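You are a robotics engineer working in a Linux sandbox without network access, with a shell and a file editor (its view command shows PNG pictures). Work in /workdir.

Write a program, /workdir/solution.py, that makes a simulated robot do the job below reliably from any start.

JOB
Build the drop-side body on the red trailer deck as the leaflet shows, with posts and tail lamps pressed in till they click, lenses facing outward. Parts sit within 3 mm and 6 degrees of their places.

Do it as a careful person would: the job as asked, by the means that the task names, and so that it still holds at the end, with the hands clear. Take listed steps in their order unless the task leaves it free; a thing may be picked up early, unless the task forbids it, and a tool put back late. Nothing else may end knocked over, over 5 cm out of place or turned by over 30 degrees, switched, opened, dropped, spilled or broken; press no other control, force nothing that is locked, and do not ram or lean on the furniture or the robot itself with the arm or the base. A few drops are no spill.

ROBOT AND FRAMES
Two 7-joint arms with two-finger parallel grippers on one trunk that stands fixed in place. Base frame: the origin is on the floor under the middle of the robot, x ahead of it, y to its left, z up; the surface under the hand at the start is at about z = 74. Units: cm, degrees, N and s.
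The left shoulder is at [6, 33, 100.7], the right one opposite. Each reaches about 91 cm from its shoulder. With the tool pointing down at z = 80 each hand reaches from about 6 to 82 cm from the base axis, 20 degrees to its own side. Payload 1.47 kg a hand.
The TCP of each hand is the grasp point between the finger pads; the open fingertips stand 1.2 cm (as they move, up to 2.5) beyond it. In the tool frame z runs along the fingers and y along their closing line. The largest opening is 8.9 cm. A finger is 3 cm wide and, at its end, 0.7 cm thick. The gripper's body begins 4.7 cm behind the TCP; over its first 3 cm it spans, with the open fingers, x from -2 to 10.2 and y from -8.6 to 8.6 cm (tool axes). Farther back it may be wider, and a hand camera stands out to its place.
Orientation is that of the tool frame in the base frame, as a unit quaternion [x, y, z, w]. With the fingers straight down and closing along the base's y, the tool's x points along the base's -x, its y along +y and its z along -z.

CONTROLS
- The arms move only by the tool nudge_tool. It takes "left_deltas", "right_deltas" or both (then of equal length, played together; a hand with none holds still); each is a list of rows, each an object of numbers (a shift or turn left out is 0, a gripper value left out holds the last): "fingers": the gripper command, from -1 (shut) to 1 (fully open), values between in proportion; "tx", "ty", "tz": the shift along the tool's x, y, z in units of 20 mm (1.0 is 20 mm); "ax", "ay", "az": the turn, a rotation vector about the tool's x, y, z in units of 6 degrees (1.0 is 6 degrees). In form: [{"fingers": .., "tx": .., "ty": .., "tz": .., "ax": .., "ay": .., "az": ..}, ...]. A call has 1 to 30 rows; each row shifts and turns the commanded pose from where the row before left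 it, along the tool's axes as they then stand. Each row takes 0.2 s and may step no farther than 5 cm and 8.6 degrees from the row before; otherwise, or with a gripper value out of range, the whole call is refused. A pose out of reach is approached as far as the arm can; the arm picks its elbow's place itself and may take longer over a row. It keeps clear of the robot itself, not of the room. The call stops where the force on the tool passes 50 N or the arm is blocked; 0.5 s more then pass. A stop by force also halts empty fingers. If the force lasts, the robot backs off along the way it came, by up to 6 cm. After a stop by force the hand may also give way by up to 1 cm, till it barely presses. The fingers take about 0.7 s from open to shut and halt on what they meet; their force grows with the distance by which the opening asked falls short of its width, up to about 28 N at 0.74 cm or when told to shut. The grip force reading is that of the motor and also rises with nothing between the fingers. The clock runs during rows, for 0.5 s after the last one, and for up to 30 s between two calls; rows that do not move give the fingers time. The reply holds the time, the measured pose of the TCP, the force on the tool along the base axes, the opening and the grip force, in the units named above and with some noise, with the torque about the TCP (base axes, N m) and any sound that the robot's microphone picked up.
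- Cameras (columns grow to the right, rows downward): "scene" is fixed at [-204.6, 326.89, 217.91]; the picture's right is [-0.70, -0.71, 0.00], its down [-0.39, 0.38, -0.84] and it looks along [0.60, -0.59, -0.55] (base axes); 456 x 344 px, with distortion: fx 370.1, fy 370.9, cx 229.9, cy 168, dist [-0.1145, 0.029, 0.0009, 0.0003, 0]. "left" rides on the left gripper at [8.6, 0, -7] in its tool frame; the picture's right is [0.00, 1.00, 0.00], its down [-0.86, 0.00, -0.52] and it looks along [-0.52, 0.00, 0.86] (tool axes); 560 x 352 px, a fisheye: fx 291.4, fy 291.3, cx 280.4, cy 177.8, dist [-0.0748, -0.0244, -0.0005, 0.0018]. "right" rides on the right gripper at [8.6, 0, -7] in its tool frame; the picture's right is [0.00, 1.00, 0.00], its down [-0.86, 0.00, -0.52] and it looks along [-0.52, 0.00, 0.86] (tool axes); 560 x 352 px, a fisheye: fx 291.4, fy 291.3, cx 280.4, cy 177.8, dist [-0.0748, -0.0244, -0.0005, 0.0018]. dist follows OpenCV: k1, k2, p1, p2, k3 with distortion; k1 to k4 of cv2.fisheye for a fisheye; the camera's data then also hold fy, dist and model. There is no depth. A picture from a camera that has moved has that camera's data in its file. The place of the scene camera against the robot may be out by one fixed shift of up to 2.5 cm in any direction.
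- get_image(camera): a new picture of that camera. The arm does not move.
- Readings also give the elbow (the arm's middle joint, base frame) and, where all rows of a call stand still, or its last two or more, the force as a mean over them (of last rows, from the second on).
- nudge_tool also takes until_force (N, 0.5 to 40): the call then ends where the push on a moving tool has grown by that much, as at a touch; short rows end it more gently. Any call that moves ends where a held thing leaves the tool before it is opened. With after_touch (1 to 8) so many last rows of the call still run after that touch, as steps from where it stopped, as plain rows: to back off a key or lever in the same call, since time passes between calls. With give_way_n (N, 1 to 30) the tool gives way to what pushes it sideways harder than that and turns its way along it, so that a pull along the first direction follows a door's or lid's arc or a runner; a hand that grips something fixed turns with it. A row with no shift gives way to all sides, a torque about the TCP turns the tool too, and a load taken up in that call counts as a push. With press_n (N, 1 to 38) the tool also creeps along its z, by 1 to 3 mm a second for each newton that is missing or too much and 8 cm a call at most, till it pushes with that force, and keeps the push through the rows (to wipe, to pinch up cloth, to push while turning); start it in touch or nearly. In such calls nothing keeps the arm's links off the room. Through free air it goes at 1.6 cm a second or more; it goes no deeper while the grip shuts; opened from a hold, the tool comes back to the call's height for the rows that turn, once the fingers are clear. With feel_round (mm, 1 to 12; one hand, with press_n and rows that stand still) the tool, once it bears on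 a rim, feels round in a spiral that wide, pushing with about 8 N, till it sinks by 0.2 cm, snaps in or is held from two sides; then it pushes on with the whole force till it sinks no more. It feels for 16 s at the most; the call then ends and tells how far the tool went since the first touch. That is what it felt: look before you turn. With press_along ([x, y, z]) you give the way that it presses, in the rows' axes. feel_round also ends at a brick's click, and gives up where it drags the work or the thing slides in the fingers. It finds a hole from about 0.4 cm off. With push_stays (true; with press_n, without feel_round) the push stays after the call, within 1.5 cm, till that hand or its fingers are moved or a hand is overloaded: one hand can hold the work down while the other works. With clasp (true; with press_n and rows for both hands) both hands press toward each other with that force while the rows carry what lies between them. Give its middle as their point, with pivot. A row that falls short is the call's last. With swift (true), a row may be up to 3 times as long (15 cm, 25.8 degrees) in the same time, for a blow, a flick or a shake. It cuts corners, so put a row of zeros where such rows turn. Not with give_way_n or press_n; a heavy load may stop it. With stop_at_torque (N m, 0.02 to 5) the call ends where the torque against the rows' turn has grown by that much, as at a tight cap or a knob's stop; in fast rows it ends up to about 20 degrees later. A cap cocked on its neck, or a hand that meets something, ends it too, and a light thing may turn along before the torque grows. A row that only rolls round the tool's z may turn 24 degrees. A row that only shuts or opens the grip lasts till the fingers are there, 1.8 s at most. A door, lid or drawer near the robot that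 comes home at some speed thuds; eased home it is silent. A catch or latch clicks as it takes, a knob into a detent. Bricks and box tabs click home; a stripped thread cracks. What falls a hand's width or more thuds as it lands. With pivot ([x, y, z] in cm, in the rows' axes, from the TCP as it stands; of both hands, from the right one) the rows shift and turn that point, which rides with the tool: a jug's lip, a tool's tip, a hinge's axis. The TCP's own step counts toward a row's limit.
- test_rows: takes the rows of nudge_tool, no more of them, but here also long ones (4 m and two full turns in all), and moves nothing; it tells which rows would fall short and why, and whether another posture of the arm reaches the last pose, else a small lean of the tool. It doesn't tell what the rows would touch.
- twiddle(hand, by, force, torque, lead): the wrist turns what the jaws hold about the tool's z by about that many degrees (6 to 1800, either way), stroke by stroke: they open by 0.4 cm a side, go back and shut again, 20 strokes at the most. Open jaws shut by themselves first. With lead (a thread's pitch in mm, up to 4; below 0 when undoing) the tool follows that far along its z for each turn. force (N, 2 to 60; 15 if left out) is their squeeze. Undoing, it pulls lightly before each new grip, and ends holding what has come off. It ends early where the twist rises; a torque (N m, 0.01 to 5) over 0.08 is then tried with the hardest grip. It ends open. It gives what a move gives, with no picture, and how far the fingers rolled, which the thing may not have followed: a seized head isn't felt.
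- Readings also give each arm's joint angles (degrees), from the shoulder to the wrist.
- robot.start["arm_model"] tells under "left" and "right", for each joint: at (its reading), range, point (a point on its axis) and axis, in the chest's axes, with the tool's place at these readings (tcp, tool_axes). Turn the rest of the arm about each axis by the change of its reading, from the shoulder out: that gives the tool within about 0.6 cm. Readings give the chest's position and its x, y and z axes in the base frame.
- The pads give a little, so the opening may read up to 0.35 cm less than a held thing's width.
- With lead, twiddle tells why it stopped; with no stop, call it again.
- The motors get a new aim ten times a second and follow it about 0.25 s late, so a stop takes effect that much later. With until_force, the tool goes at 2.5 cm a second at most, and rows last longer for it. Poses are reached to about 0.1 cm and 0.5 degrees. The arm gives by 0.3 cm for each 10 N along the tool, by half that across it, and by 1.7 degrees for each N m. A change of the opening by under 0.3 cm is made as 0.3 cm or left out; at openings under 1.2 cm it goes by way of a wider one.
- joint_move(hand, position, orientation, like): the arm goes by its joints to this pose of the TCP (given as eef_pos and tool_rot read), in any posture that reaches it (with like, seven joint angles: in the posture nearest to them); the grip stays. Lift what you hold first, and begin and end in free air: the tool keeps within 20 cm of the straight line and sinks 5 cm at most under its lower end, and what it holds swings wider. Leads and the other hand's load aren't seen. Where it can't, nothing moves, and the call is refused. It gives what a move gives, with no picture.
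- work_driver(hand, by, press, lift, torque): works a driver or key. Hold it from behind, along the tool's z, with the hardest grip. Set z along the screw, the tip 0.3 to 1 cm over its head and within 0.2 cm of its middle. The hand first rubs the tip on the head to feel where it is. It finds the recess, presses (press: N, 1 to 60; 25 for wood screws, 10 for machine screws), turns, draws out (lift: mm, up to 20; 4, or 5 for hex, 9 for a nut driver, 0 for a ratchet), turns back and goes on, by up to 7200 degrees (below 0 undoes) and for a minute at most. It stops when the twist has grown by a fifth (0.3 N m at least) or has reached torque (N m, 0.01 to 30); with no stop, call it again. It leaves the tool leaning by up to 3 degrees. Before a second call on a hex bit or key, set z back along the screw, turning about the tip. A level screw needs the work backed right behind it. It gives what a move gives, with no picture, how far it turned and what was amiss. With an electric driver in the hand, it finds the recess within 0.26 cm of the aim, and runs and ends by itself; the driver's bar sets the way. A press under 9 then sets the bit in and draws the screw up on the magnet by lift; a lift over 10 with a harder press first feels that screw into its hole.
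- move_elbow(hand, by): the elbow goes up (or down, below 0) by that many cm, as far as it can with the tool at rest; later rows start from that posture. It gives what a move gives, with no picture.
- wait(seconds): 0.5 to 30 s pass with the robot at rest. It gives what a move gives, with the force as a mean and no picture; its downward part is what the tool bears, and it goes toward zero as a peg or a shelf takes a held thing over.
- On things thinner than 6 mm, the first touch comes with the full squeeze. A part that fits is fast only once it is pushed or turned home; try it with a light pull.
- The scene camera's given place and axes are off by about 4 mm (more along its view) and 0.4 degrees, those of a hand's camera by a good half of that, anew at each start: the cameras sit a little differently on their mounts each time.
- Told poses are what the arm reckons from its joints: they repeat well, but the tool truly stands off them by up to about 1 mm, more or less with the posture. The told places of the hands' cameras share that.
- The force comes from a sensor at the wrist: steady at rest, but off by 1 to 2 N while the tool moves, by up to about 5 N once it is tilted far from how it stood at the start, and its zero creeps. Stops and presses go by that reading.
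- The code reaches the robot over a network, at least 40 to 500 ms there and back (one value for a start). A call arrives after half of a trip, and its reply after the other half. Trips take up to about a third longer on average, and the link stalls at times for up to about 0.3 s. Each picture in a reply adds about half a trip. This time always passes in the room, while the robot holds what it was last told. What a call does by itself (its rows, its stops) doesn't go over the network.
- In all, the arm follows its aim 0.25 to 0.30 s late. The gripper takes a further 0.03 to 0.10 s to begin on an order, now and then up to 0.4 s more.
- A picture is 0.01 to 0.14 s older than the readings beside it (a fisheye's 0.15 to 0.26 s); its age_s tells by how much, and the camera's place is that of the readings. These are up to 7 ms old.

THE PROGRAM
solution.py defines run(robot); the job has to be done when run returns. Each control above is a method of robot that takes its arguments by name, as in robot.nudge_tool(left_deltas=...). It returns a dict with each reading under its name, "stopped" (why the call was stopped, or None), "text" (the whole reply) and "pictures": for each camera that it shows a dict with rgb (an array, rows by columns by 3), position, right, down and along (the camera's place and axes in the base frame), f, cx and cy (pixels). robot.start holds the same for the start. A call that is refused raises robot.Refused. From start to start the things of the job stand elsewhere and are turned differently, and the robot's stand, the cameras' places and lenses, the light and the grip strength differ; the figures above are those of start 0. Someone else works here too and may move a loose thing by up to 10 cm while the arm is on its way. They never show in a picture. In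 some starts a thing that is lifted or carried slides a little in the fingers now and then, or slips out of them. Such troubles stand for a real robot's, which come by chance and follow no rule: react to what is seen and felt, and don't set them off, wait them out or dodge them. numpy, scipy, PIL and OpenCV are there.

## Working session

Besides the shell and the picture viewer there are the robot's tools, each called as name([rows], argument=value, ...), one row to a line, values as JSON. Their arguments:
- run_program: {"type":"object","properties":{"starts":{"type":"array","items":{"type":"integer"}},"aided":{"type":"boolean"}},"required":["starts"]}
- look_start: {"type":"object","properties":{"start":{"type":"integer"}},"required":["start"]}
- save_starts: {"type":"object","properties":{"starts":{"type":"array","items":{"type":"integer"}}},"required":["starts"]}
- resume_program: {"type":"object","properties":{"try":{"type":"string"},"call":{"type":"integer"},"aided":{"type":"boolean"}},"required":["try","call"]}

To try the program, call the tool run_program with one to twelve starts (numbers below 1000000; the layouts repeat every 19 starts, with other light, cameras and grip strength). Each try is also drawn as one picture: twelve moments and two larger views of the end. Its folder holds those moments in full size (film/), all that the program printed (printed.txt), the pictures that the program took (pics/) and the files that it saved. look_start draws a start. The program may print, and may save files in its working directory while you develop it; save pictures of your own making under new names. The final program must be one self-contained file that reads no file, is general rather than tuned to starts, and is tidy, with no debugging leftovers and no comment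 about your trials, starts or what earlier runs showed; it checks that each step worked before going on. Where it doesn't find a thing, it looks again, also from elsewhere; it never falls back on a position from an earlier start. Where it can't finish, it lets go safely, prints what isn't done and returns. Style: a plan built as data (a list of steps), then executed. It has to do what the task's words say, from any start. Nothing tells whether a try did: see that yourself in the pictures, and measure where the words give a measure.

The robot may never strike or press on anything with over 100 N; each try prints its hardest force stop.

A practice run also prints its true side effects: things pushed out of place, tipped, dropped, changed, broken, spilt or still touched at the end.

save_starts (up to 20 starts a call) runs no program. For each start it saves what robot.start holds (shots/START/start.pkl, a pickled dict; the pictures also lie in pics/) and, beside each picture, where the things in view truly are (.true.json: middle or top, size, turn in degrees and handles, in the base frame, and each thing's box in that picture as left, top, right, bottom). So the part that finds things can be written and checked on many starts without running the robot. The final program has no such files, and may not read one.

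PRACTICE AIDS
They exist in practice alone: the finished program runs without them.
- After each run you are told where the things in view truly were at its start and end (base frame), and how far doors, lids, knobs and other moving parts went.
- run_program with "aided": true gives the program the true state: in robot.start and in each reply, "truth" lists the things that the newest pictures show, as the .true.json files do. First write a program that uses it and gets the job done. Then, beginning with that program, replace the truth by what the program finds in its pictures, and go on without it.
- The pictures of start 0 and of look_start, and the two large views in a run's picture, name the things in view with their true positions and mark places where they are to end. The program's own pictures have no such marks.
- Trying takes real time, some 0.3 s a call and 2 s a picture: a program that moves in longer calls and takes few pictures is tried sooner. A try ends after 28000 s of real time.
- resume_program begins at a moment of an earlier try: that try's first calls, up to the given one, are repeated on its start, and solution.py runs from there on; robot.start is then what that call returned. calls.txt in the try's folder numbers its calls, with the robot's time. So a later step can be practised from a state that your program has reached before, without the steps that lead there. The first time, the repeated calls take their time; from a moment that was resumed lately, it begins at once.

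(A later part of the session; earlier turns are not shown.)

run_program(starts=[62,63,64,65,66,67,69,70])

```text
start 62: the program ran to its end; ended at 973 s after 462 calls; force stops 0; side effects: none; picture: runs/033_start62/film.png
truly, at the start (base frame, cm): trailer deck middle [44.6, -22.2, 76.3], turned -2.0 degrees; side panel middle [67.0, 20.8, 77.1], turned -107.0 degrees; side panel middle [70.2, 19.9, 77.1], turned -107.0 degrees; side panel middle [73.4, 18.9, 77.1], turned -107.0 degrees; side panel middle [76.5, 18.0, 77.1], turned -107.0 degrees; striped tailgate middle [79.7, 17.1, 77.1], turned -107.0 degrees; headboard middle [82.9, 16.1, 78.2], turned -107.0 degrees; roof bow middle [42.9, -46.9, 79.0], turned -91.0 degrees; roof bow middle [46.9, -47.0, 79.0], turned -91.0 degrees; roof bow middle [50.9, -47.1, 79.0], turned -91.0 degrees; ridge pole middle [75.4, -18.0, 77.4], turned -90.0 degrees; model toolbox middle [67.4, -6.1, 75.5], turned -162.0 degrees; model fire extinguisher middle [57.3, 23.7, 76.1], turned -2.0 degrees; body post middle [68.4, -41.1, 78.5], turned -99.0 degrees; body post middle [73.1, -41.8, 78.5], turned -99.0 degrees; body post middle [67.6, -45.8, 78.5], turned -99.0 degrees
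truly, at the end (base frame, cm): trailer deck middle [44.6, -22.1, 76.3], turned -2.0 degrees; side panel middle [37.3, -14.0, 80.9], turned -2.0 degrees; side panel middle [53.4, -14.4, 80.9], turned -2.0 degrees; side panel middle [37.0, -29.9, 80.9], turned -1.0 degrees; side panel middle [53.0, -30.3, 80.9], turned -2.0 degrees; striped tailgate middle [61.1, -22.7, 80.9], turned 88.0 degrees; headboard middle [29.2, -21.7, 82.0], turned -91.0 degrees; roof bow middle [45.2, -22.2, 87.8], turned -92.0 degrees; roof bow middle [61.2, -22.6, 87.8], turned 88.0 degrees; roof bow middle [29.2, -21.7, 87.8], turned 88.0 degrees; ridge pole middle [45.3, -22.1, 91.2], turned -2.0 degrees; model toolbox middle [25.1, -24.0, 79.3], turned -2.0 degrees; model fire extinguisher middle [25.3, -17.0, 79.9], turned -4.0 degrees; body post middle [60.9, -30.6, 81.1], turned -2.0 degrees; body post middle [28.9, -29.7, 81.1], turned 179.0 degrees; body post middle [45.4, -14.2, 81.1], turned 178.0 degrees

start 63: the program ran to its end; ended at 914 s after 454 calls; force stops 0; side effects: none; picture: runs/033_start63/film.png
truly, at the start (base frame, cm): trailer deck middle [64.7, -1.1, 76.3], turned -96.0 degrees; side panel middle [66.2, 33.0, 77.1], turned -95.0 degrees; side panel middle [69.5, 32.7, 77.1], turned -95.0 degrees; side panel middle [72.8, 32.4, 77.1], turned -95.0 degrees; side panel middle [76.1, 32.1, 77.1], turned -95.0 degrees; striped tailgate middle [79.4, 31.8, 77.1], turned -95.0 degrees; headboard middle [82.6, 31.5, 78.2], turned -95.0 degrees; roof bow middle [51.6, -37.9, 79.0], turned -89.0 degrees; roof bow middle [55.6, -37.8, 79.0], turned -89.0 degrees; roof bow middle [59.6, -37.7, 79.0], turned -89.0 degrees; ridge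 pole middle [79.1, 2.5, 77.4], turned -90.0 degrees; model toolbox middle [48.5, 30.0, 75.5], turned -148.0 degrees; model fire extinguisher middle [59.0, 41.5, 76.1], turned 138.0 degrees; body post middle [72.5, -35.8, 78.5], turned -80.0 degrees; body post middle [77.2, -35.0, 78.5], turned -80.0 degrees; body post middle [73.4, -40.6, 78.5], turned -80.0 degrees
truly, at the end (base frame, cm): trailer deck middle [64.7, -1.1, 76.3], turned -96.0 degrees; side panel middle [57.5, 7.2, 80.9], turned -96.0 degrees; side panel middle [55.9, -8.7, 80.9], turned -96.0 degrees; side panel middle [73.5, 5.6, 80.9], turned 84.0 degrees; side panel middle [71.8, -10.4, 80.9], turned 85.0 degrees; striped tailgate middle [63.1, -17.5, 80.9], turned 174.0 degrees; headboard middle [66.2, 14.4, 82.0], turned 174.0 degrees; roof bow middle [63.1, -17.6, 87.8], turned -6.0 degrees; roof bow middle [64.7, -1.6, 87.8], turned 174.0 degrees; roof bow middle [66.3, 14.3, 87.8], turned -6.0 degrees; ridge pole middle [64.7, -1.6, 91.2], turned 84.0 degrees; model toolbox middle [64.1, 18.6, 79.3], turned 84.0 degrees; model fire extinguisher middle [71.1, 17.9, 79.9], turned -17.0 degrees; body post middle [56.7, -0.8, 81.1], turned 84.0 degrees; body post middle [55.1, -16.7, 81.1], turned 84.0 degrees; body post middle [71.1, -18.3, 81.1], turned -95.0 degrees

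start 64: the program ran to its end; ended at 889 s after 436 calls; force stops 0; side effects: none; picture: runs/033_start64/film.png
truly, at the start (base frame, cm): trailer deck middle [46.0, -5.8, 76.3], turned -176.0 degrees; side panel middle [60.6, 28.2, 77.1], turned -92.0 degrees; side panel middle [63.9, 28.1, 77.1], turned -92.0 degrees; side panel middle [67.2, 28.0, 77.1], turned -92.0 degrees; side panel middle [70.5, 27.9, 77.1], turned -92.0 degrees; striped tailgate middle [73.8, 27.8, 77.1], turned -92.0 degrees; headboard middle [77.1, 27.7, 78.2], turned -92.0 degrees; roof bow middle [42.1, -40.4, 79.0], turned -91.0 degrees; roof bow middle [46.1, -40.5, 79.0], turned -91.0 degrees; roof bow middle [50.1, -40.6, 79.0], turned -91.0 degrees; ridge pole middle [73.2, -10.2, 77.4], turned -95.0 degrees; model toolbox middle [55.2, 44.5, 75.5], turned -143.0 degrees; model fire extinguisher middle [78.6, 15.2, 76.1], turned -33.0 degrees; body post middle [68.8, -40.1, 78.5], turned -68.0 degrees; body post middle [73.3, -38.3, 78.5], turned -68.0 degrees; body post middle [70.6, -44.6, 78.5], turned -68.0 degrees
truly, at the end (base frame, cm): trailer deck middle [46.0, -5.8, 76.3], turned -176.0 degrees; side panel middle [53.0, 2.7, 80.9], turned -176.0 degrees; side panel middle [54.0, -13.3, 80.9], turned -176.0 degrees; side panel middle [37.0, 1.8, 80.9], turned -176.0 degrees; side panel middle [38.0, -14.2, 80.9], turned -176.0 degrees; striped tailgate middle [29.6, -6.7, 80.9], turned 94.0 degrees; headboard middle [61.5, -4.8, 82.0], turned -87.0 degrees; roof bow middle [61.5, -4.8, 87.8], turned -86.0 degrees; roof bow middle [45.5, -5.8, 87.8], turned 94.0 degrees; roof bow middle [29.6, -6.7, 87.8], turned 93.0 degrees; ridge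 pole middle [45.5, -5.8, 91.2], turned 4.0 degrees; model toolbox middle [65.4, -2.0, 79.3], turned 4.0 degrees; model fire extinguisher middle [65.8, -9.0, 79.9], turned -100.0 degrees; body post middle [61.0, 3.2, 81.1], turned 94.0 degrees; body post middle [46.0, -13.8, 81.1], turned 4.0 degrees; body post middle [62.0, -12.8, 81.1], turned 4.0 degrees
Trying again: the toolbox had to be pulled into the open

start 65: the program ran to its end; ended at 1057 s after 450 calls; force stops 0; side effects: none; picture: runs/033_start65/film.png
truly, at the start (base frame, cm): trailer deck middle [47.0, -7.8, 76.3], turned 7.0 degrees; side panel middle [60.7, 28.8, 77.1], turned -85.0 degrees; side panel middle [64.0, 29.1, 77.1], turned -85.0 degrees; side panel middle [67.2, 29.4, 77.1], turned -85.0 degrees; side panel middle [70.5, 29.7, 77.1], turned -85.0 degrees; striped tailgate middle [73.8, 30.0, 77.1], turned -85.0 degrees; headboard middle [77.1, 30.3, 78.2], turned -85.0 degrees; roof bow middle [41.4, -36.9, 79.0], turned -114.0 degrees; roof bow middle [45.1, -38.5, 79.0], turned -114.0 degrees; roof bow middle [48.8, -40.1, 79.0], turned -114.0 degrees; ridge pole middle [73.7, -9.2, 77.4], turned -94.0 degrees; model toolbox middle [35.0, 30.2, 75.5], turned -95.0 degrees; model fire extinguisher middle [73.6, 12.0, 76.1], turned 119.0 degrees; body post middle [66.7, -32.9, 78.5], turned -80.0 degrees; body post middle [71.4, -32.1, 78.5], turned -80.0 degrees; body post middle [67.5, -37.7, 78.5], turned -80.0 degrees
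truly, at the end (base frame, cm): trailer deck middle [47.0, -7.7, 76.3], turned 7.0 degrees; side panel middle [40.4, -16.6, 80.9], turned 6.0 degrees; side panel middle [38.5, -0.6, 80.9], turned 7.0 degrees; side panel middle [54.4, 1.2, 80.9], turned 7.0 degrees; side panel middle [56.3, -14.7, 80.9], turned 7.0 degrees; striped tailgate middle [63.3, -5.8, 80.9], turned -83.0 degrees; headboard middle [31.5, -9.6, 82.0], turned 97.0 degrees; roof bow middle [31.6, -9.6, 87.8], turned -83.0 degrees; roof bow middle [47.5, -7.7, 87.8], turned 97.0 degrees; roof bow middle [63.4, -5.8, 87.8], turned -83.0 degrees; ridge pole middle [47.6, -7.7, 91.2], turned 7.0 degrees; model toolbox middle [27.9, -12.4, 79.3], turned -174.0 degrees; model fire extinguisher middle [27.0, -5.5, 79.9], turned 156.0 degrees; body post middle [30.6, -1.6, 81.1], turned -173.0 degrees; body post middle [64.3, -13.8, 81.1], turned -83.0 degrees; body post middle [48.4, -15.6, 81.1], turned 97.0 degrees
Trying again: the fingers missed the toolbox
Trying again: the toolbox was not where it had been
Trying again: the ridge pole does not sit right

start 66: the program ran to its end; ended at 1139 s after 512 calls; force stops 0; side effects: none; picture: runs/033_start66/film.png
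truly, at the start (base frame, cm): trailer deck middle [42.4, -16.0, 76.3], turned -132.0 degrees; side panel middle [63.6, 19.1, 77.1], turned -92.0 degrees; side panel middle [66.9, 19.0, 77.1], turned -92.0 degrees; side panel middle [70.2, 18.9, 77.1], turned -92.0 degrees; side panel middle [73.5, 18.8, 77.1], turned -92.0 degrees; striped tailgate middle [76.8, 18.7, 77.1], turned -92.0 degrees; headboard middle [80.1, 18.6, 78.2], turned -92.0 degrees; roof bow middle [48.1, -50.0, 79.0], turned -121.0 degrees; roof bow middle [51.6, -52.1, 79.0], turned -121.0 degrees; roof bow middle [55.0, -54.2, 79.0], turned -121.0 degrees; ridge pole middle [73.8, -24.4, 77.4], turned -99.0 degrees; model toolbox middle [78.2, 0.7, 75.5], turned -59.0 degrees; model fire extinguisher middle [60.7, 32.8, 76.1], turned -48.0 degrees; body post middle [72.1, -48.8, 78.5], turned -122.0 degrees; body post middle [76.1, -51.3, 78.5], turned -122.0 degrees; body post middle [69.5, -52.9, 78.5], turned -122.0 degrees
truly, at the end (base frame, cm): trailer deck middle [47.7, -20.7, 76.3], turned 112.0 degrees; side panel middle [52.1, -9.9, 80.9], turned 112.0 degrees; side panel middle [37.1, -15.7, 80.9], turned 112.0 degrees; side panel middle [43.1, -30.6, 80.9], turned -69.0 degrees; side panel middle [57.9, -24.7, 80.9], turned -69.0 degrees; striped tailgate middle [41.7, -5.4, 80.9], turned -158.0 degrees; headboard middle [53.5, -35.0, 82.0], turned 22.0 degrees; roof bow middle [53.5, -35.1, 87.8], turned 22.0 degrees; roof bow middle [47.6, -20.2, 87.8], turned -158.0 degrees; roof bow middle [41.7, -5.3, 87.8], turned 22.0 degrees; ridge pole middle [47.7, -20.2, 91.2], turned -68.0 degrees; model toolbox middle [58.4, -38.1, 80.1], turned -125.0 degrees; model fire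 extinguisher middle [36.8, -49.9, 74.6], turned 90.0 degrees; body post middle [55.0, -17.3, 81.1], turned 112.0 degrees; body post middle [34.2, -8.3, 81.1], turned 22.0 degrees; body post middle [46.0, -38.0, 81.1], turned -158.0 degrees
Trying again: the fingers missed the toolbox
Trying again: the toolbox was not where it had been
Trying again: the deck was not where it had been

start 67: the program ran to its end; ended at 884 s after 430 calls; force stops 0; side effects: none; picture: runs/033_start67/film.png
truly, at the start (base frame, cm): trailer deck middle [59.9, -14.8, 76.3], turned -88.0 degrees; side panel middle [62.4, 18.8, 77.1], turned -65.0 degrees; side panel middle [65.4, 20.2, 77.1], turned -65.0 degrees; side panel middle [68.4, 21.6, 77.1], turned -65.0 degrees; side panel middle [71.4, 23.0, 77.1], turned -65.0 degrees; striped tailgate middle [74.4, 24.4, 77.1], turned -65.0 degrees; headboard middle [77.4, 25.8, 78.2], turned -65.0 degrees; roof bow middle [48.7, -48.7, 79.0], turned -120.0 degrees; roof bow middle [52.2, -50.8, 79.0], turned -120.0 degrees; roof bow middle [55.6, -52.8, 79.0], turned -120.0 degrees; ridge pole middle [75.8, -19.5, 77.4], turned -87.0 degrees; model toolbox middle [44.7, 12.9, 75.5], turned 58.0 degrees; model fire extinguisher middle [74.4, 2.0, 76.1], turned -42.0 degrees; body post middle [69.2, -46.6, 78.5], turned -85.0 degrees; body post middle [74.0, -46.2, 78.5], turned -85.0 degrees; body post middle [69.6, -51.4, 78.5], turned -85.0 degrees
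truly, at the end (base frame, cm): trailer deck middle [59.8, -14.8, 76.3], turned -88.0 degrees; side panel middle [51.7, -7.5, 80.9], turned 92.0 degrees; side panel middle [52.1, -23.5, 80.9], turned -88.0 degrees; side panel middle [67.6, -7.0, 80.9], turned -88.0 degrees; side panel middle [68.0, -23.1, 80.9], turned -88.0 degrees; striped tailgate middle [60.3, -31.3, 80.9], turned 1.0 degrees; headboard middle [59.4, 0.7, 82.0], turned 1.0 degrees; roof bow middle [59.3, 0.7, 87.8], turned 2.0 degrees; roof bow middle [59.9, -15.4, 87.8], turned -178.0 degrees; roof bow middle [60.4, -31.3, 87.8], turned -178.0 degrees; ridge pole middle [59.9, -15.3, 91.2], turned 92.0 degrees; model toolbox middle [56.9, 4.6, 79.3], turned 92.0 degrees; model fire extinguisher middle [63.9, 4.8, 79.9], turned -161.0 degrees; body post middle [51.4, 0.5, 81.1], turned -88.0 degrees; body post middle [52.3, -31.5, 81.1], turned 92.0 degrees; body post middle [51.9, -15.5, 81.1], turned -88.0 degrees

start 69: the program ran to its end; ended at 906 s after 432 calls; force stops 0; side effects: none; picture: runs/033_start69/film.png
truly, at the start (base frame, cm): trailer deck middle [44.7, -7.3, 76.3], turned 32.0 degrees; side panel middle [63.9, 29.8, 77.1], turned -97.0 degrees; side panel middle [67.2, 29.4, 77.1], turned -97.0 degrees; side panel middle [70.4, 29.0, 77.1], turned -97.0 degrees; side panel middle [73.7, 28.6, 77.1], turned -97.0 degrees; striped tailgate middle [77.0, 28.2, 77.1], turned -97.0 degrees; headboard middle [80.3, 27.8, 78.2], turned -97.0 degrees; roof bow middle [49.8, -41.0, 79.0], turned -108.0 degrees; roof bow middle [53.6, -42.2, 79.0], turned -108.0 degrees; roof bow middle [57.4, -43.4, 79.0], turned -108.0 degrees; ridge pole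 middle [74.8, -6.9, 77.4], turned -97.0 degrees; model toolbox middle [54.1, 44.5, 75.5], turned -169.0 degrees; model fire extinguisher middle [88.3, 27.4, 76.1], turned -99.0 degrees; body post middle [68.6, -30.9, 78.5], turned -92.0 degrees; body post middle [73.4, -31.0, 78.5], turned -92.0 degrees; body post middle [68.5, -35.7, 78.5], turned -92.0 degrees
truly, at the end (base frame, cm): trailer deck middle [44.7, -7.3, 76.3], turned 32.0 degrees; side panel middle [42.6, -18.1, 80.9], turned 32.0 degrees; side panel middle [34.1, -4.4, 80.9], turned -148.0 degrees; side panel middle [56.2, -9.6, 80.9], turned -148.0 degrees; side panel middle [47.8, 4.0, 80.9], turned -148.0 degrees; striped tailgate middle [58.8, 1.3, 80.9], turned 122.0 degrees; headboard middle [31.5, -15.5, 82.0], turned -58.0 degrees; roof bow middle [45.1, -7.0, 87.8], turned -58.0 degrees; roof bow middle [58.7, 1.3, 87.8], turned 122.0 degrees; roof bow middle [31.5, -15.4, 87.8], turned -58.0 degrees; ridge pole middle [45.1, -7.0, 91.2], turned -148.0 degrees; model toolbox middle [29.5, -19.6, 79.3], turned -148.0 degrees; model fire extinguisher middle [25.8, -13.7, 79.9], turned 83.0 degrees; body post middle [63.0, -5.5, 81.1], turned -148.0 degrees; body post middle [35.7, -22.3, 81.1], turned -58.0 degrees; body post middle [40.9, -0.2, 81.1], turned -148.0 degrees

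start 70: the program ran to its end; ended at 1099 s after 464 calls; force stops 0; side effects: none; picture: runs/033_start70/film.png
truly, at the start (base frame, cm): trailer deck middle [56.9, -1.0, 76.3], turned -79.0 degrees; side panel middle [61.2, 32.8, 77.1], turned -90.0 degrees; side panel middle [64.5, 32.8, 77.1], turned -90.0 degrees; side panel middle [67.8, 32.8, 77.1], turned -90.0 degrees; side panel middle [71.1, 32.8, 77.1], turned -90.0 degrees; striped tailgate middle [74.4, 32.8, 77.1], turned -90.0 degrees; headboard middle [77.7, 32.8, 78.2], turned -90.0 degrees; roof bow middle [48.7, -39.5, 79.0], turned -59.0 degrees; roof bow middle [52.2, -37.4, 79.0], turned -59.0 degrees; roof bow middle [55.6, -35.4, 79.0], turned -59.0 degrees; ridge pole middle [75.9, 4.2, 77.4], turned -92.0 degrees; model toolbox middle [54.0, 42.9, 75.5], turned 97.0 degrees; body post middle [68.9, -30.0, 78.5], turned -106.0 degrees; body post middle [73.6, -31.4, 78.5], turned -106.0 degrees; body post middle [67.6, -34.6, 78.5], turned -106.0 degrees; body post middle [72.2, -36.0, 78.5], turned -106.0 degrees
truly, at the end (base frame, cm): trailer deck middle [56.6, -1.1, 76.3], turned -79.0 degrees; side panel middle [47.3, 4.8, 80.9], turned 101.0 degrees; side panel middle [63.1, 7.8, 80.9], turned 101.0 degrees; side panel middle [50.4, -11.0, 80.9], turned 101.0 degrees; side panel middle [66.2, -7.9, 80.9], turned 101.0 degrees; striped tailgate middle [59.9, -17.3, 80.9], turned 11.0 degrees; headboard middle [53.6, 14.1, 82.0], turned -169.0 degrees; roof bow middle [56.8, -1.6, 87.8], turned 11.0 degrees; roof bow middle [59.9, -17.3, 87.8], turned -169.0 degrees; roof bow middle [53.7, 14.1, 87.8], turned 11.0 degrees; ridge pole middle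 [56.8, -1.5, 91.2], turned 101.0 degrees; model toolbox middle [50.4, 17.6, 79.3], turned 101.0 degrees; model fire extinguisher middle [57.4, 18.9, 79.9], turned 115.0 degrees; body post middle [61.5, 15.7, 81.1], turned -169.0 degrees; body post middle [48.9, -3.1, 81.1], turned -79.0 degrees; body post middle [67.6, -15.7, 81.1], turned -79.0 degrees
Trying again: the left hand met something on its way
```

```bash
cd /workdir && cat dev/lg.sh; grep -n -E "TAKE|SEAT|REST|OFFER|DRAG|SWEEP|TROUBLE|FIND|search|FOUND" runs/033_start66/log.txt | head -70
```

```text
#!/bin/bash
# lg.sh run from to : log without plain travel lines
sed -n "${2:-1},${3:-99999}p" /workdir/runs/$1*/log.txt | grep -v -E "^   #[0-9]+ t[0-9]+ [lr] (swing|slide|slide u7) \[[^]]*\] e \[[^]]*\] [0-9.]+ F \[[^]]*\] w[0-9.]+ *$" | grep -v -E "resume at|fing[1-9]" | sed -E 's/; cp is now the measured one//; s/stopped in row [0-9]+ \((left|right)\)://; s/ t[0-9]+ / /; s/  +/ /g'
12:  search 0.31 0.29 0.16 [ 42.5 -15.5  76.3]
30:  search 0.46 0.20 0.09 [71.8 18.8 77.7]
31:  search 0.54 0.30 0.30 [ 71.8 -54.2  78.1]
32:  search 0.78 0.37 0.35 [ 51.6 -52.2  78.5]
33:  search 0.70 0.57 0.53 [ 74.1 -24.4  75.9]
34:  search 0.74 0.21 0.16 [78.1  0.6 75.5]
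35:  search 0.38 0.33 0.27 [67.7  1.4 74.6]
36:  search 0.33 0.27 0.09 [54.1 24.5 74.6]
37:  search 0.18 [60.7 32.7 76.1]
42:  search 0.37 [60.6 32.8 76.1]
43:  search 0.73 0.20 [54.1 13.  74.8]
45:TAKE tail lamp left lean 0 at [54.02 24.78 74.50] real 130
54:OFFER tail lamp left lean 49 at [42.00 0.07 84.23] real 148
60:TAKE tail lamp right lean 56 at [42.00 0.07 84.23] real 158
71:SEAT tail lamp right lean 15 at [33.05 -34.85 78.58] real 180
88:TAKE tail lamp left lean 0 at [67.52 1.19 74.50] real 215
97:OFFER tail lamp left lean 49 at [42.00 0.07 84.23] real 231
103:TAKE tail lamp right lean 56 at [42.00 0.07 84.23] real 243
113:SEAT tail lamp right lean 15 at [24.86 -27.57 78.55] real 258
131:TAKE fire extinguisher left lean 0 at [60.60 32.79 74.00] real 289
141:SEAT fire extinguisher left lean 0 at [58.79 -4.49 77.72] real 306
158:TAKE toolbox left lean 30 at [78.08 0.59 74.00] real 326
168:  TROUBLE the fingers missed the toolbox
170:TAKE toolbox right lean 30 at [78.09 0.68 74.01] real 343
178:  TROUBLE the toolbox was not where it had been
180:  FIND AGAIN toolbox
190:  search 0.87 0.74 0.71 [72.3  0.4 75.5]
195:  search 0.80 0.70 0.69 [72.3  0.4 75.6]
196:  FOUND [72.31 0.38 75.53] up [0.00 0.00 1.00] NoneType truth None
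198:TAKE toolbox right lean 15 at [72.31 0.38 74.00] real 396
207:SEAT toolbox right lean 15 at [53.56 0.19 77.73] real 417
225:TAKE post right lean 0 at [67.28 -56.96 76.00] real 456
236:SEAT post right lean 0 at [46.76 0.96 78.57] real 478
251:TAKE post right lean 0 at [69.60 -53.04 76.01] real 518
260:SEAT post right lean 0 at [58.76 -9.68 78.55] real 531
275:TAKE post right lean 15 at [71.04 -59.54 76.03] real 574
284:SEAT post right lean 15 at [36.20 -11.02 78.57] real 586
299:  TROUBLE the deck was not where it had been
301:  FIND AGAIN deck
307:  TROUBLE the post slipped out of the fingers
314:  search 0.69 0.53 0.52 [ 47.9 -20.7  79.4]
315:  FOUND [47.86 -20.69 76.31] up [0.00 0.00 1.00] NoneType truth None
317:  FIND AGAIN post
324:  search 0.72 0.65 0.41 [ 42.3 -21.1  79.4]
329:  search 0.68 0.60 0.37 [ 42.3 -21.1  79.4]
330:  FOUND [42.25 -21.10 79.40] up [-1.00 0.00 0.00] NoneType truth None
332:TAKE post right lean 0 at [44.04 -22.77 79.40] real 704
341:OFFER post right lean 43 at [58.00 -1.61 83.20] real 720
347:TAKE post left lean 47 at [58.00 -1.61 83.20] real 728
358:SEAT post left lean 0 at [40.23 -23.14 78.60] real 745
373:TAKE post right lean 0 at [72.20 -49.05 76.04] real 770
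383:SEAT post right lean 0 at [55.05 -17.31 78.60] real 787
398:TAKE post right lean 15 at [73.71 -55.22 76.06] real 826
407:SEAT post right lean 15 at [49.36 -2.46 78.56] real 840
422:TAKE post right lean 15 at [76.31 -51.51 76.07] real 887
431:SEAT post right lean 15 at [34.41 -8.21 78.55] real 900
446:TAKE side panel left lean 0 at [63.55 19.09 74.80] real 938
457:SEAT side panel left lean 0 at [52.22 -9.83 78.59] real 956
474:TAKE side panel left lean 0 at [66.86 18.88 74.78] real 983
483:SEAT side panel left lean 0 at [37.19 -15.59 78.56] real 997
501:TAKE side panel left lean 15 at [70.16 18.77 74.76] real 1051
510:SEAT side panel left lean 15 at [42.99 -30.60 78.58] real 1063
527:TAKE side panel left lean 15 at [73.54 18.88 74.73] real 1089
536:SEAT side panel left lean 15 at [57.97 -24.75 78.60] real 1103
553:TAKE tailgate left lean 15 at [76.78 18.76 74.68] real 1131
562:SEAT tailgate left lean 15 at [41.67 -5.30 78.52] real 1145
579:DRAG panel comb left lean 0 at [67.85 18.92 73.84] real 1195
591:TAKE headboard left lean 30 at [76.22 18.55 74.65] real 1236
602:OFFER headboard left lean 25 at [58.00 1.69 84.36] real 1251
608:TAKE headboard right lean 20 at [58.00 1.69 84.36] real 1258
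```

View /workdir/runs/033_start66/film.png

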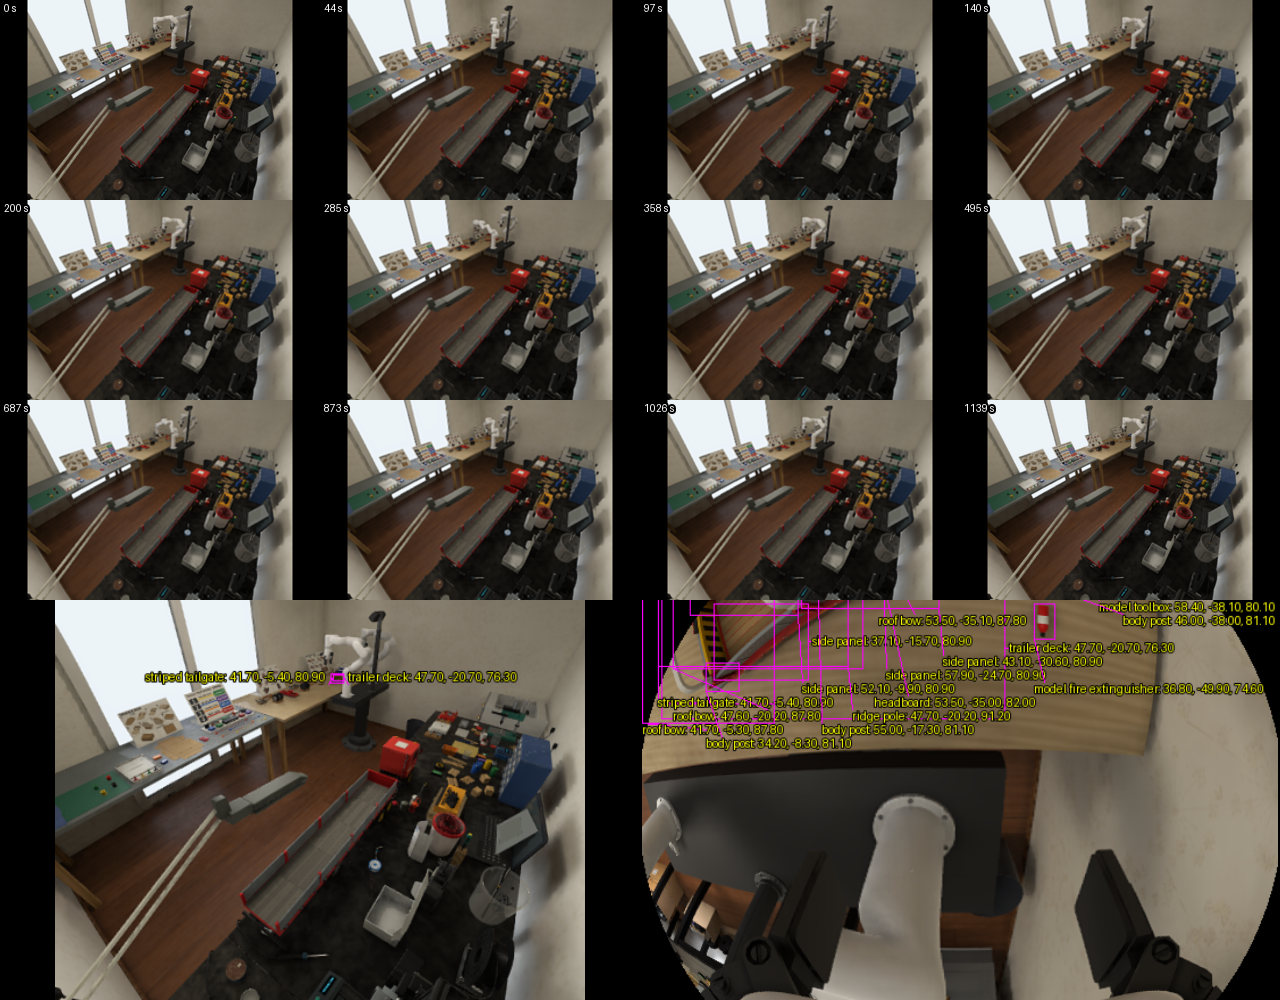

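```bash
cd /workdir && sed -n 255,330p runs/033_start66/log.txt | cut -c1-260
```

```text
  fit post block [-0.03 -0.01 0.02 -0.00 0.00 -0.06] 0.74 320
  fit post [0.05 0.00 -0.00 -0.12 -0.04 -0.58] 0.74 52
   #175 t392 r slide u7 [69.60 -52.98 81.30] e [0.02 0.03 0.02] 0.2 F [-0.  0.  0.] w3.21  
   #176 t394 r fing0.0 [69.59 -52.97 81.29] e [0.01 0.04 0.01] 0.2 F [-1.  0.  0.] w1.59  
   #177 t395 r slide [69.55 -52.99 84.27] e [-0.03 0.02 -0.01] 0.2 F [ 0.  0. -0.] w1.59  
SEAT post right lean 0 at [58.76 -9.68 78.55] real 531
   #178 t396 r slide [69.54 -53.04 94.11] e [-0.04 -0.03 -0.00] 0.2 F [-0.  0.  0.] w1.59  
   #179 t399 r swing [58.78 -9.74 94.15] e [0.05 -0.08 0.04] 0.1 F [-0.  0.  0.] w1.59  
   #180 t403 r slide u7 [58.74 -9.66 86.92] e [0.01 -0.00 0.01] 0.1 F [-0.  0.  0.] w1.59  
   #181 look r 039
  fit deck [0.03 -0.01 0.00 -0.02 0.00 0.02] 0.93 510
  fit load [-0.01 -0.00 -0.02 0.01 -0.22 -0.00] 0.00 0
   #182 t405 r slide [58.78 -9.68 86.39] e [0.01 -0.02 -0.00] 0.3 F [-1.  0. -0.] w1.59  
   #183 t407 r slide u5 [58.75 -9.69 84.95] e [-0.02 -0.03 1.76] 0.3 F [-1.  0.  0.] w1.59 stopped in row 7 (right): UF 
   #184 t415 r slide p8 [58.54 -9.85 84.05] e [-0.23 -0.19 -0.90] 2.0 F [0. 1. 0.] w1.59 stopped in row 4 (right): it sank and bears again, or is held from two sides; cp is now the measured one 
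  inserted True [-0.23 -0.19 0.26]
   #185 t418 r slide u26 [58.64 -9.76 83.88] e [0.10 0.09 3.83] 0.2 F [ 2.  2. -0.] w1.59 stopped in row 13 (right): UF snap
   #186 t420 r fing3.2 [58.54 -9.86 83.84] e [0.00 -0.01 -0.04] 0.2 F [-0.  0.  0.] w3.24  
   #187 t422 r slide [56.33 -9.96 91.80] e [-0.06 -0.02 -0.08] 0.3 F [-0.  0. -0.] w3.24  
== resume at 187
TAKE post right lean 15 at [71.04 -59.54 76.03] real 574
   #188 t424 r swing [68.00 -58.99 90.68] e [-0.01 -0.10 0.04] 0.1 F [-0.  0.  0.] w3.24  
   #189 t425 r slide u7 [68.03 -58.85 89.46] e [0.02 0.04 0.04] 0.1 F [-0. -0.  0.] w3.24  
   #190 look r 040
  fit post block [0.18 0.03 0.01 0.00 0.00 0.22] 0.74 274
  fit post [-0.01 -0.02 -0.00 0.05 -0.07 -0.40] 0.80 43
   #191 t430 r slide u7 [71.25 -59.59 81.59] e [-0.05 -0.02 -0.00] 0.2 F [-0.  0.  1.] w3.24  
   #192 t431 r fing0.0 [71.24 -59.59 81.60] e [-0.06 -0.02 0.01] 0.2 F [0. 0. 0.] w1.59  
   #193 t432 r slide [71.32 -59.58 84.59] e [0.02 -0.01 -0.00] 0.2 F [-1.  0.  0.] w1.59  
SEAT post right lean 15 at [36.20 -11.02 78.57] real 586
   #194 t434 r slide [71.27 -59.57 94.42] e [-0.03 0.00 0.00] 0.2 F [-0. -0. -1.] w1.59  
   #195 t437 r swing [36.12 -10.97 94.43] e [-0.05 0.02 0.01] 0.5 F [-0.  0. -0.] w1.59  
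   #196 t441 r slide u7 [36.21 -11.01 87.29] e [0.04 -0.02 0.06] 0.3 F [-0.  0.  0.] w1.59  
   #197 look r 041
  fit deck [-0.06 0.01 0.02 -0.01 -0.01 0.01] 0.91 663
  fit load [0.00 0.00 -0.03 -0.00 0.26 -0.00] 0.00 0
   #198 t443 r slide [36.09 -10.96 86.74] e [-0.02 0.02 0.02] 0.2 F [-0.  0.  0.] w1.59  
   #199 t445 r slide u5 [36.08 -10.91 85.38] e [-0.03 0.07 1.86] 0.2 F [-1.  1.  0.] w1.59 stopped in row 7 (right): UF 
   #200 t457 r slide p8 [35.67 -10.56 84.49] e [-0.44 0.42 -0.89] 0.3 F [1. 0. 0.] w1.59 stopped in row 4 (right): it sank and bears again, or is held from two sides; cp is now the measured one 
  inserted False [-0.44 0.42 0.37]
   #201 t458 r slide [35.46 -10.87 86.28] e [-0.21 -0.31 -0.94] 0.6 F [  5.  -3. -17.] w1.59  
   #202 t460 r slide u7 [35.91 -11.03 87.21] e [-0.20 -0.05 -0.01] 0.5 F [  1.  -4. -16.] w1.59  
   #203 look r 042
  fit deck [0.33 -0.27 0.01 -0.00 -0.00 0.20] 0.22 631
  TROUBLE the deck was not where it had been
== resume at 203
  FIND AGAIN deck
   #204 t461 r slide [35.84 -10.79 94.68] e [-0.27 0.19 0.27] 0.3 F [ -1.  -0. -24.] w1.59  
   #205 t464 r SWINGFAIL [38.18 -18.02 95.51] e [-1.29 -0.66 -2.49] 3.0 F [  0.   0. -25.] w1.59  
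   #206 t466 r slide [36.17 -18.96 95.39] e [-2.01 -0.94 -3.95] 4.0 F [  2.   1. -18.] w1.59 stopped in row 2 (right): the arm was blocked; cp is now the measured one 
   #207 t467 r SWINGFAIL [37.83 -18.21 95.73] e [-1.64 -0.85 -3.55] 3.8 F [  1.   0. -25.] w1.59  
   #208 t468 r slide [44.13 -21.38 96.88] e [0.13 0.62 1.15] 1.1 F [  0.   0. -25.] w1.59  
  TROUBLE the post slipped out of the fingers
   #209 t470 r DROP [44.61 -21.87 99.79] e [0.00 0.00 0.00] 0.0 F [0. 0. 1.] w0.00 stopped (right): the held thing left the tool; cp is now the measured one thud
   #210 t471 r fing8.9 [44.56 -21.86 99.63] e [-0.05 0.01 -0.16] 0.2 F [0. 0. 0.] w8.88  
   #211 t474 r swing [42.91 -16.81 98.24] e [0.03 0.02 0.02] 0.1 F [-0.  0.  0.] w8.88  
   #212 look r 043
   #213 t480 r swing [42.05 -15.07 98.24] e [0.03 0.00 0.02] 0.3 F [-0.  0. -0.] w8.88  
   #214 look r 044
  search 0.69 0.53 0.52 [ 47.9 -20.7  79.4]
  FOUND [47.86 -20.69 76.31] up [0.00 0.00 1.00] NoneType truth None
== resume at 214
  FIND AGAIN post
   #215 t486 r swing [42.31 -22.45 97.96] e [-0.00 -0.01 -0.04] 0.3 F [-0.  0.  0.] w8.88  
   #216 look r 045
   #217 t489 r swing [45.82 -22.43 98.23] e [0.06 0.01 0.01] 0.2 F [-0.  0.  0.] w8.88  
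   #218 look r 046
   #219 t495 r swing [45.20 -20.52 98.25] e [0.02 0.05 0.03] 0.2 F [-1.  0.  0.] w8.88  
   #220 look r 047
  search 0.72 0.65 0.41 [ 42.3 -21.1  79.4]
   #221 t504 r swing [44.85 -20.25 92.53] e [0.01 0.03 -0.02] 0.2 F [-0.  0.  0.] w8.88  
   #222 look r 048
   #223 t507 r swing [42.06 -19.57 92.76] e [-0.01 0.02 0.03] 0.1 F [-0.  0.  1.] w8.88  
   #224 look r 049
  search 0.68 0.60 0.37 [ 42.3 -21.1  79.4]
  FOUND [42.25 -21.10 79.40] up [-1.00 0.00 0.00] NoneType truth None
```

```bash
cd /workdir && cat src/70_builder.py src/62_travel.py
```

```text
# ---------------------------------------------------------------- building

CLICK_FORCES = (26, 34)
ATTEMPTS = 12


class Builder:
    """Carries out the moves of the parts, and checks each."""

    def __init__(self, robot):
        left, right = arms = [Arm(robot, hand) for hand in HANDS]
        left.partner, right.partner = right, left
        self.bench = Bench(arms)
        self.pilot = Pilot(self.bench)
        self.scout = Scout(self.bench, self.pilot)
        self.dragged = np.zeros(3)

    # ---- holding and letting go

    def grasp(self, thing, move):
        """Brings the open hand to its grip and shuts it."""
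        arm, grip = move.arm, move.grip
        if arm.partner.load is None:
            self.pilot.park(arm.partner)
        if abs(arm.opening - grip.opening) > 0.2:
            arm.set_fingers(grip.opening)
        self.pilot.travel(arm, hover(thing.T @ grip.tool))
        self.scout.confirm_part(arm.look(), thing)
        tool = thing.T @ grip.tool
        arrived = arm.slide(threshold(tool), tool, pace=1.0, until_force=7) or distance(arm.T, tool) < 0.25
        if arrived:
            arm.set_fingers(0)
        if not (arrived and grip.closes_at(arm.opening)):
            self.withdraw(arm, grip.opening)
            raise Trouble("the fingers missed the %s" % thing.kind.name)

    @staticmethod
    def withdraw(arm, opening):
        arm.load = arm.grip = None
        arm.set_fingers(opening)
        arm.slide(threshold(arm.aim), hover(arm.aim), pace=1.5)

    def release(self, arm, parent):
        arm.load.put(arm.load.T, parent)
        self.withdraw(arm, arm.grip.opening)

    @staticmethod
    def adopt(move):
        """Of the symmetric ways to describe how the part is held, takes the one that this move has."""
        arm, part = move.arm, move.arm.load
        part.local, arm.grip = part.kind.twin_near(part.local, inverse(move.grip.tool)), move.grip

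    # ---- the moves

    def take(self, part, move):
        arm, giver = move.arm, part.parent
        if part.kind is POLE and giver not in (move.arm.partner, self.bench.deck):
            self.scout.misfit(self.scout.side_view(arm, part), part)
        self.grasp(part, move)
        part.socket, part.seat = (giver, part.local) if isinstance(giver, Thing) else None, None
        off = six_of(inverse(arm.T) @ part.T @ move.grip.tool) * (1, 0, 1, 0, 1, 0)
        part.put(arm.T @ twist(off) @ inverse(move.grip.tool), arm)
        arm.load, arm.grip, arm.took_at = part, move.grip, arm.T
        if isinstance(giver, Arm):
            self.withdraw(giver, giver.grip.opening)
            self.pilot.park(giver)
        else:
            arm.slide(moved(arm.aim, (part.kind.entry + 1.8 if giver is self.bench.deck else 3.0) * UP), pace=1.0)

    def offer(self, part, move):
        self.pilot.park(move.arm.partner)
        self.pilot.travel(move.arm, move.place @ move.grip.tool)
        self.scout.confirm_load(move.arm.look(), move.arm)

    def rest(self, part, move):
        arm = move.arm
        self.adopt(move)
        self.pilot.park(arm.partner)
        self.pilot.travel(arm, moved(move.place @ inverse(part.local), 2.5 * UP))
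        self.scout.confirm_load(arm.look(), arm)
        goal = move.place @ inverse(part.local)
        arm.slide(moved(goal, 1.5 * UP), moved(goal, -0.5 * UP), pace=0.25, until_force=2.5)
        self.release(arm, None)
        part.put(moved(move.place, -0.04 * UP), None)

    def drag(self, holder, move):
        arm, by = move.arm, move.place[:3, 3] - holder.T[:3, 3]
        self.grasp(holder, move)
        start, body = arm.aim, self.bench.shape_of(holder).body.at(holder.T)
        leaning = [thing for thing in self.bench.things if thing.kind.entry and thing.parent is None
                   and thing.kind.shape.body.at(thing.T).touches(body, 0.6)]
        arm.slide(moved(start, drag_corner(by)), moved(start, by), pace=0.5, until_force=12)
        gone = (arm.T - start)[:3, 3] * (1, 1, 0)
        holder.put(moved(holder.T, gone), None)
        self.dragged += gone
        self.withdraw(arm, move.grip.opening)
        for part in leaning:
            part.lose()
        if leaning:
            raise Trouble("the %s had to be pulled from under a part" % holder.kind.name)
        if np.linalg.norm(gone) < 0.5 * np.linalg.norm(by):
            raise Trouble("the %s does not budge" % holder.kind.name)

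    def sweep(self, part, move):
        arm, tool = move.arm, part.T @ move.grip.tool
        self.pilot.park(arm.partner)
        arm.set_fingers(0)
        self.pilot.travel(arm, hover(tool))
        if not arm.slide(threshold(tool), moved(tool, 0.5 * UP), moved(tool, -1.5 * UP), pace=0.4, until_force=2.5):
            arm.slide(moved(arm.aim, (move.place - part.T)[:3, 3]), pace=0.3, press_n=4, press_along=arm.downward)
        arm.slide(moved(arm.aim, 3 * UP), hover(moved(arm.aim, 2 * UP)), pace=1.5)
        part.put(move.place, None)
        part.lose()
        raise Trouble("the %s had to be pulled into the open" % part.kind.name)

    def seat(self, part, move):
        arm, deck, entry = move.arm, self.bench.deck, part.kind.entry
        self.adopt(move)
        self.pilot.park(arm.partner)
        for attempt in range(3):
            self.pilot.travel(arm, moved(deck.T @ move.seat @ inverse(part.local), (entry + 1.8) * UP))
            view = arm.look()
            self.scout.confirm(view, deck, (deck.T @ move.seat)[:3, 3])
            self.scout.confirm_load(view, arm, in_doubt=attempt > 0 or part.socket is None or part.kind is POLE)
            goal, part.socket = deck.T @ move.seat @ inverse(part.local), (deck, move.seat)
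            sag = max(0.0, (goal - deck.T @ move.seat @ move.grip.tool)[2, 3]) if part.kind.clicks else 0.0
            if self.insert(arm, goal, part.kind, sag):
                break
            arm.slide(moved(arm.aim, (goal[2, 3] + entry + 1.8 - arm.aim[2, 3]) * UP), pace=1.0)
        else:
            raise Trouble("the %s does not go in" % part.kind.name)
        if part.kind.clicks:
            self.press(arm, CLICK_FORCES)
        self.release(arm, deck)
        part.local = move.seat
        if part.kind.clicks and not arm.clicked:
            self.scout.misfit(arm.look(), part)
            self.press_from_above(arm, part)
            part.local = move.seat
        self.check_seat(part, move)

    @staticmethod
    def insert(arm, goal, kind, sag):
        """Lowers the part into its socket, feeling for it if it lands on the rim; True if it got low enough.

        The part seems to have sunk in the fingers by sag; that counts only once the socket has been felt.
        """
        def height():
            return arm.T[2, 3] - goal[2, 3]

        enough = min(0.9, 0.6 * kind.entry + 0.1 * kind.clicks)
        arm.slide(moved(goal, (kind.entry + 1.3) * UP), pace=1.0)
        arm.clicked, landed = False, np.inf
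        while landed - height() > 0.3:
            arm.slide(moved(arm.aim, (goal[2, 3] - 0.6 - arm.aim[2, 3]) * UP), pace=0.3, until_force=5)
            landed = height()
            if landed + sag > enough:
                arm.slide(still=4, press_n=8, feel_round=4, press_along=arm.downward)
            if np.linalg.norm((arm.T - goal)[:2, 3]) > 0.55:
                break
            if height() + (0 if "sank" in str(arm.stopped) else sag) <= enough:
                return True
        return False

    @staticmethod
    def press(arm, forces):
        """Pushes down, harder each time, till a click is heard."""
        for force in forces:
            if not arm.clicked:
                arm.slide(moved(arm.aim, -4.0 * UP), pace=0.15, until_force=force)

    def press_from_above(self, arm, part):
        """Pushes a part home with the shut fingers."""
        top = carry(part.T, part.kind.shape.face_points)[:, 2].max()
        tool = moved(arm.aim, np.r_[part.T[:2, 3], top + 1.5] - carry(arm.aim, (0, 0, fingertip(0))))
        arm.set_fingers(0)
        self.pilot.travel(arm, tool)
        arm.slide(moved(tool, -2.0 * UP), pace=0.3, until_force=5)
        self.press(arm, CLICK_FORCES)
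        arm.slide(tool, hover(tool), pace=1.5)

    def check_seat(self, part, move):
        """Counts the part as fitted if it has clicked, or if the camera shows it in its place."""
        arm = move.arm
        if not (part.kind.clicks and arm.clicked):
            view = self.scout.side_view(arm, part) if part.kind is POLE else arm.look()
            if np.divide(self.scout.misfit(view, part), part.kind.slack).max() > 1 + 0.15 * part.refits:
                part.refits += 1
                raise Trouble("the %s does not sit right" % part.kind.name)
        part.local = part.seat = move.seat

    # ---- the plan

    def open_seats(self, step):
        return [seat for seat in step.seats if not any(thing.seat is seat for thing in self.bench.things)]

    def next_moves(self, step, shunned):
        """The part of this step that is to be moved next, and its moves."""
        bench, seats = self.bench, self.open_seats(step)
        held = [arm.load for arm in bench.arms if arm.load is not None]
        parts = held or sorted((thing for thing in bench.things if thing.kind is step.kind and thing.seat is None),
                               key=lambda part: part.T[0, 3])
        plans = itertools.chain(((part, plan_moves(bench, part, seats, shunned)) for part in parts),
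                                ((part, plan_set_down(bench, part.parent)) for part in held),
                                ((part, plan_clearing(bench, part) or plan_sweep(bench, part)) for part in parts if part.parent is None))
        for part, moves in plans:
            if moves:
                return part, moves
        raise Impasse("no hand can bring a %s to its place" % step.kind.name)

    def persist(self, work, attempts=ATTEMPTS):
        """Does a piece of work, beginning anew after each trouble."""
        for _ in range(attempts):
            try:
                for thing in self.bench.things:
                    if thing.lost:
                        self.scout.find_again(thing)
                return work()
            except Trouble as trouble:
                reason = str(trouble)
                print("Trying again:", reason)
        raise Impasse(reason)

    def fit_part(self, step, shunned):
        """Fits one more part of the step."""
        wanting = len(self.open_seats(step))
        while len(self.open_seats(step)) >= wanting:
            part, moves = self.next_moves(step, shunned)
            for move in moves:
                shunned.append(move.grip)
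                getattr(self, move.act)(self.bench.comb if move.act == "drag" else part, move)
                shunned.pop()

    def return_comb(self):
        """Pushes the comb back to about where it stood."""
        def left_over(by):
            return np.linalg.norm(self.dragged + by)

        shifts = [np.array([x, y, 0.0]) for x in range(15) for y in range(-14, 15)]
        while left_over(0) > 2.5:
            helpful = sorted((by for by in shifts if left_over(by) < left_over(0) - 1), key=left_over)
            move = next(drags(self.bench, self.bench.comb, helpful), None)
            if move is None:
                return
            self.drag(self.bench.comb, move)

    def carry_out(self, step):
        while self.open_seats(step):
            self.persist(partial(self.fit_part, step, []))
        if not any(thing.parent is self.bench.comb for thing in self.bench.things):
            with suppress(Impasse):
                self.persist(self.return_comb, 3)

    def stand_back(self):
        """Lays down whatever a hand still holds, and takes both hands away."""
        for arm in self.bench.arms:
            with suppress(Trouble):
                for move in plan_set_down(self.bench, arm) if arm.load is not None else []:
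                    self.rest(arm.load, move)
            with suppress(Trouble):
                if arm.load is not None:
                    arm.slide(moved(arm.aim, (TABLE_Z - arm.aim[2, 3]) * UP), pace=0.5, until_force=3)
                    self.release(arm, None)
            with suppress(Trouble):
                self.pilot.park(arm)


def run(robot):
    builder = Builder(robot)
    try:
        builder.scout.survey(robot.start["pictures"])
        for step in PLAN:
            builder.carry_out(step)
    except (Impasse, Trouble, robot.Refused) as reason:
        print("Stopped: %s." % reason)
    builder.stand_back()
    for step in PLAN:
        if builder.open_seats(step):
            print("Not done: %d x %s." % (len(builder.open_seats(step)), step.kind.name))


# ---------------------------------------------------------------- getting about

TRUNK = Shape.of([block(ANY, (-20, 14), 24, (60, 150))], 4.0).body


def straight(A, B):
    count = 1 + int(max(distance(A, B) / 2.5, angle_between(A, B) / 12))
    return [between(A, B, (i + 1) / count) for i in range(count)]


class Pilot:
    """Takes a hand from place to place without touching anything."""

    def __init__(self, bench):
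        self.bench = bench

    def room_for(self, arm):
        return Body.join([self.bench.room(without=[arm.load]), hand_body(round(arm.partner.opening, 1)).at(arm.partner.T)])

    @staticmethod
    def aloft(arm, T, height, pull):
        """The pose T, raised till all that the hand bears is at this height, and drawn in to within easy reach."""
        T = moved(T, UP * max(0.0, height - arm.body.at(T).points[:, 2].min()))
        inward = np.array([44 - T[0, 3], 22 * arm.side - T[1, 3], 0])
        poses = [moved(T, unit(inward) * min(by, np.linalg.norm(inward))) for by in pull + np.arange(0, 40, 2)]
        joints, strain = arm.kinematics.solve(poses)
        best = int(np.argmin(np.maximum(strain, 15)))
        return poses[best], joints[best], np.isfinite(strain[best])

    def ways(self, arm, target):
        """Poses over the hand and over its target, with the posture there, between which it can swing freely."""
        room, body = self.room_for(arm), arm.body
        with_trunk = Body.join([room, TRUNK])
        for back, pull, rise in sorted(itertools.product((0, 12), (0, 8, 16, 28), (3, 8, 15)), key=sum):
            ends = [self.aloft(arm, T @ shift(z=-back), self.bench.top() + rise, pull) for T in (arm.aim, target)]
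            (first, here, _), (last, there, reached) = ends
            if abs(here - arm.joints).max() > 60:
                here = arm.joints
            swing = arm.kinematics.forward(np.linspace(here, there, 3 + int(abs(there - here).max() / 8)))[0]
            leaving = itertools.dropwhile(lambda T: body.at(T).touches(room), [arm.aim] + straight(arm.aim, first))
            if reached and not (any(body.at(T).touches(with_trunk, 1.5) for T in swing[1:])
                                or any(body.at(T).touches(room) for T in [*leaving, *straight(target, last)])):
                yield first, last, there

    def travel(self, arm, target):
        """Brings the hand to the target, which lies in free air."""
        near = distance(arm.aim, target) < 12 and angle_between(arm.aim, target) < 20
        if not near or any(arm.body.at(T).touches(self.room_for(arm)) for T in straight(arm.aim, target)):
            for first, last, posture in self.ways(arm, target):
                if distance(arm.aim, first) > 0.5:
                    arm.slide(first, pace=2.5)
                if arm.swing(last, posture):
                    break
            else:
                raise Trouble("there is no clear way for the %s hand" % arm.hand)
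        for _ in range(2):
            before = arm.aim
            there = distance(before, target) < 0.05 and angle_between(before, target) < 0.3
            if not there and not arm.slide(target, until_force=7):
                arm.slide(before, pace=2.0)
                raise Trouble("the %s hand met something on its way" % arm.hand)

    def park(self, arm):
        if distance(arm.T, arm.berth) > 1:
            self.travel(arm, arm.berth)
```

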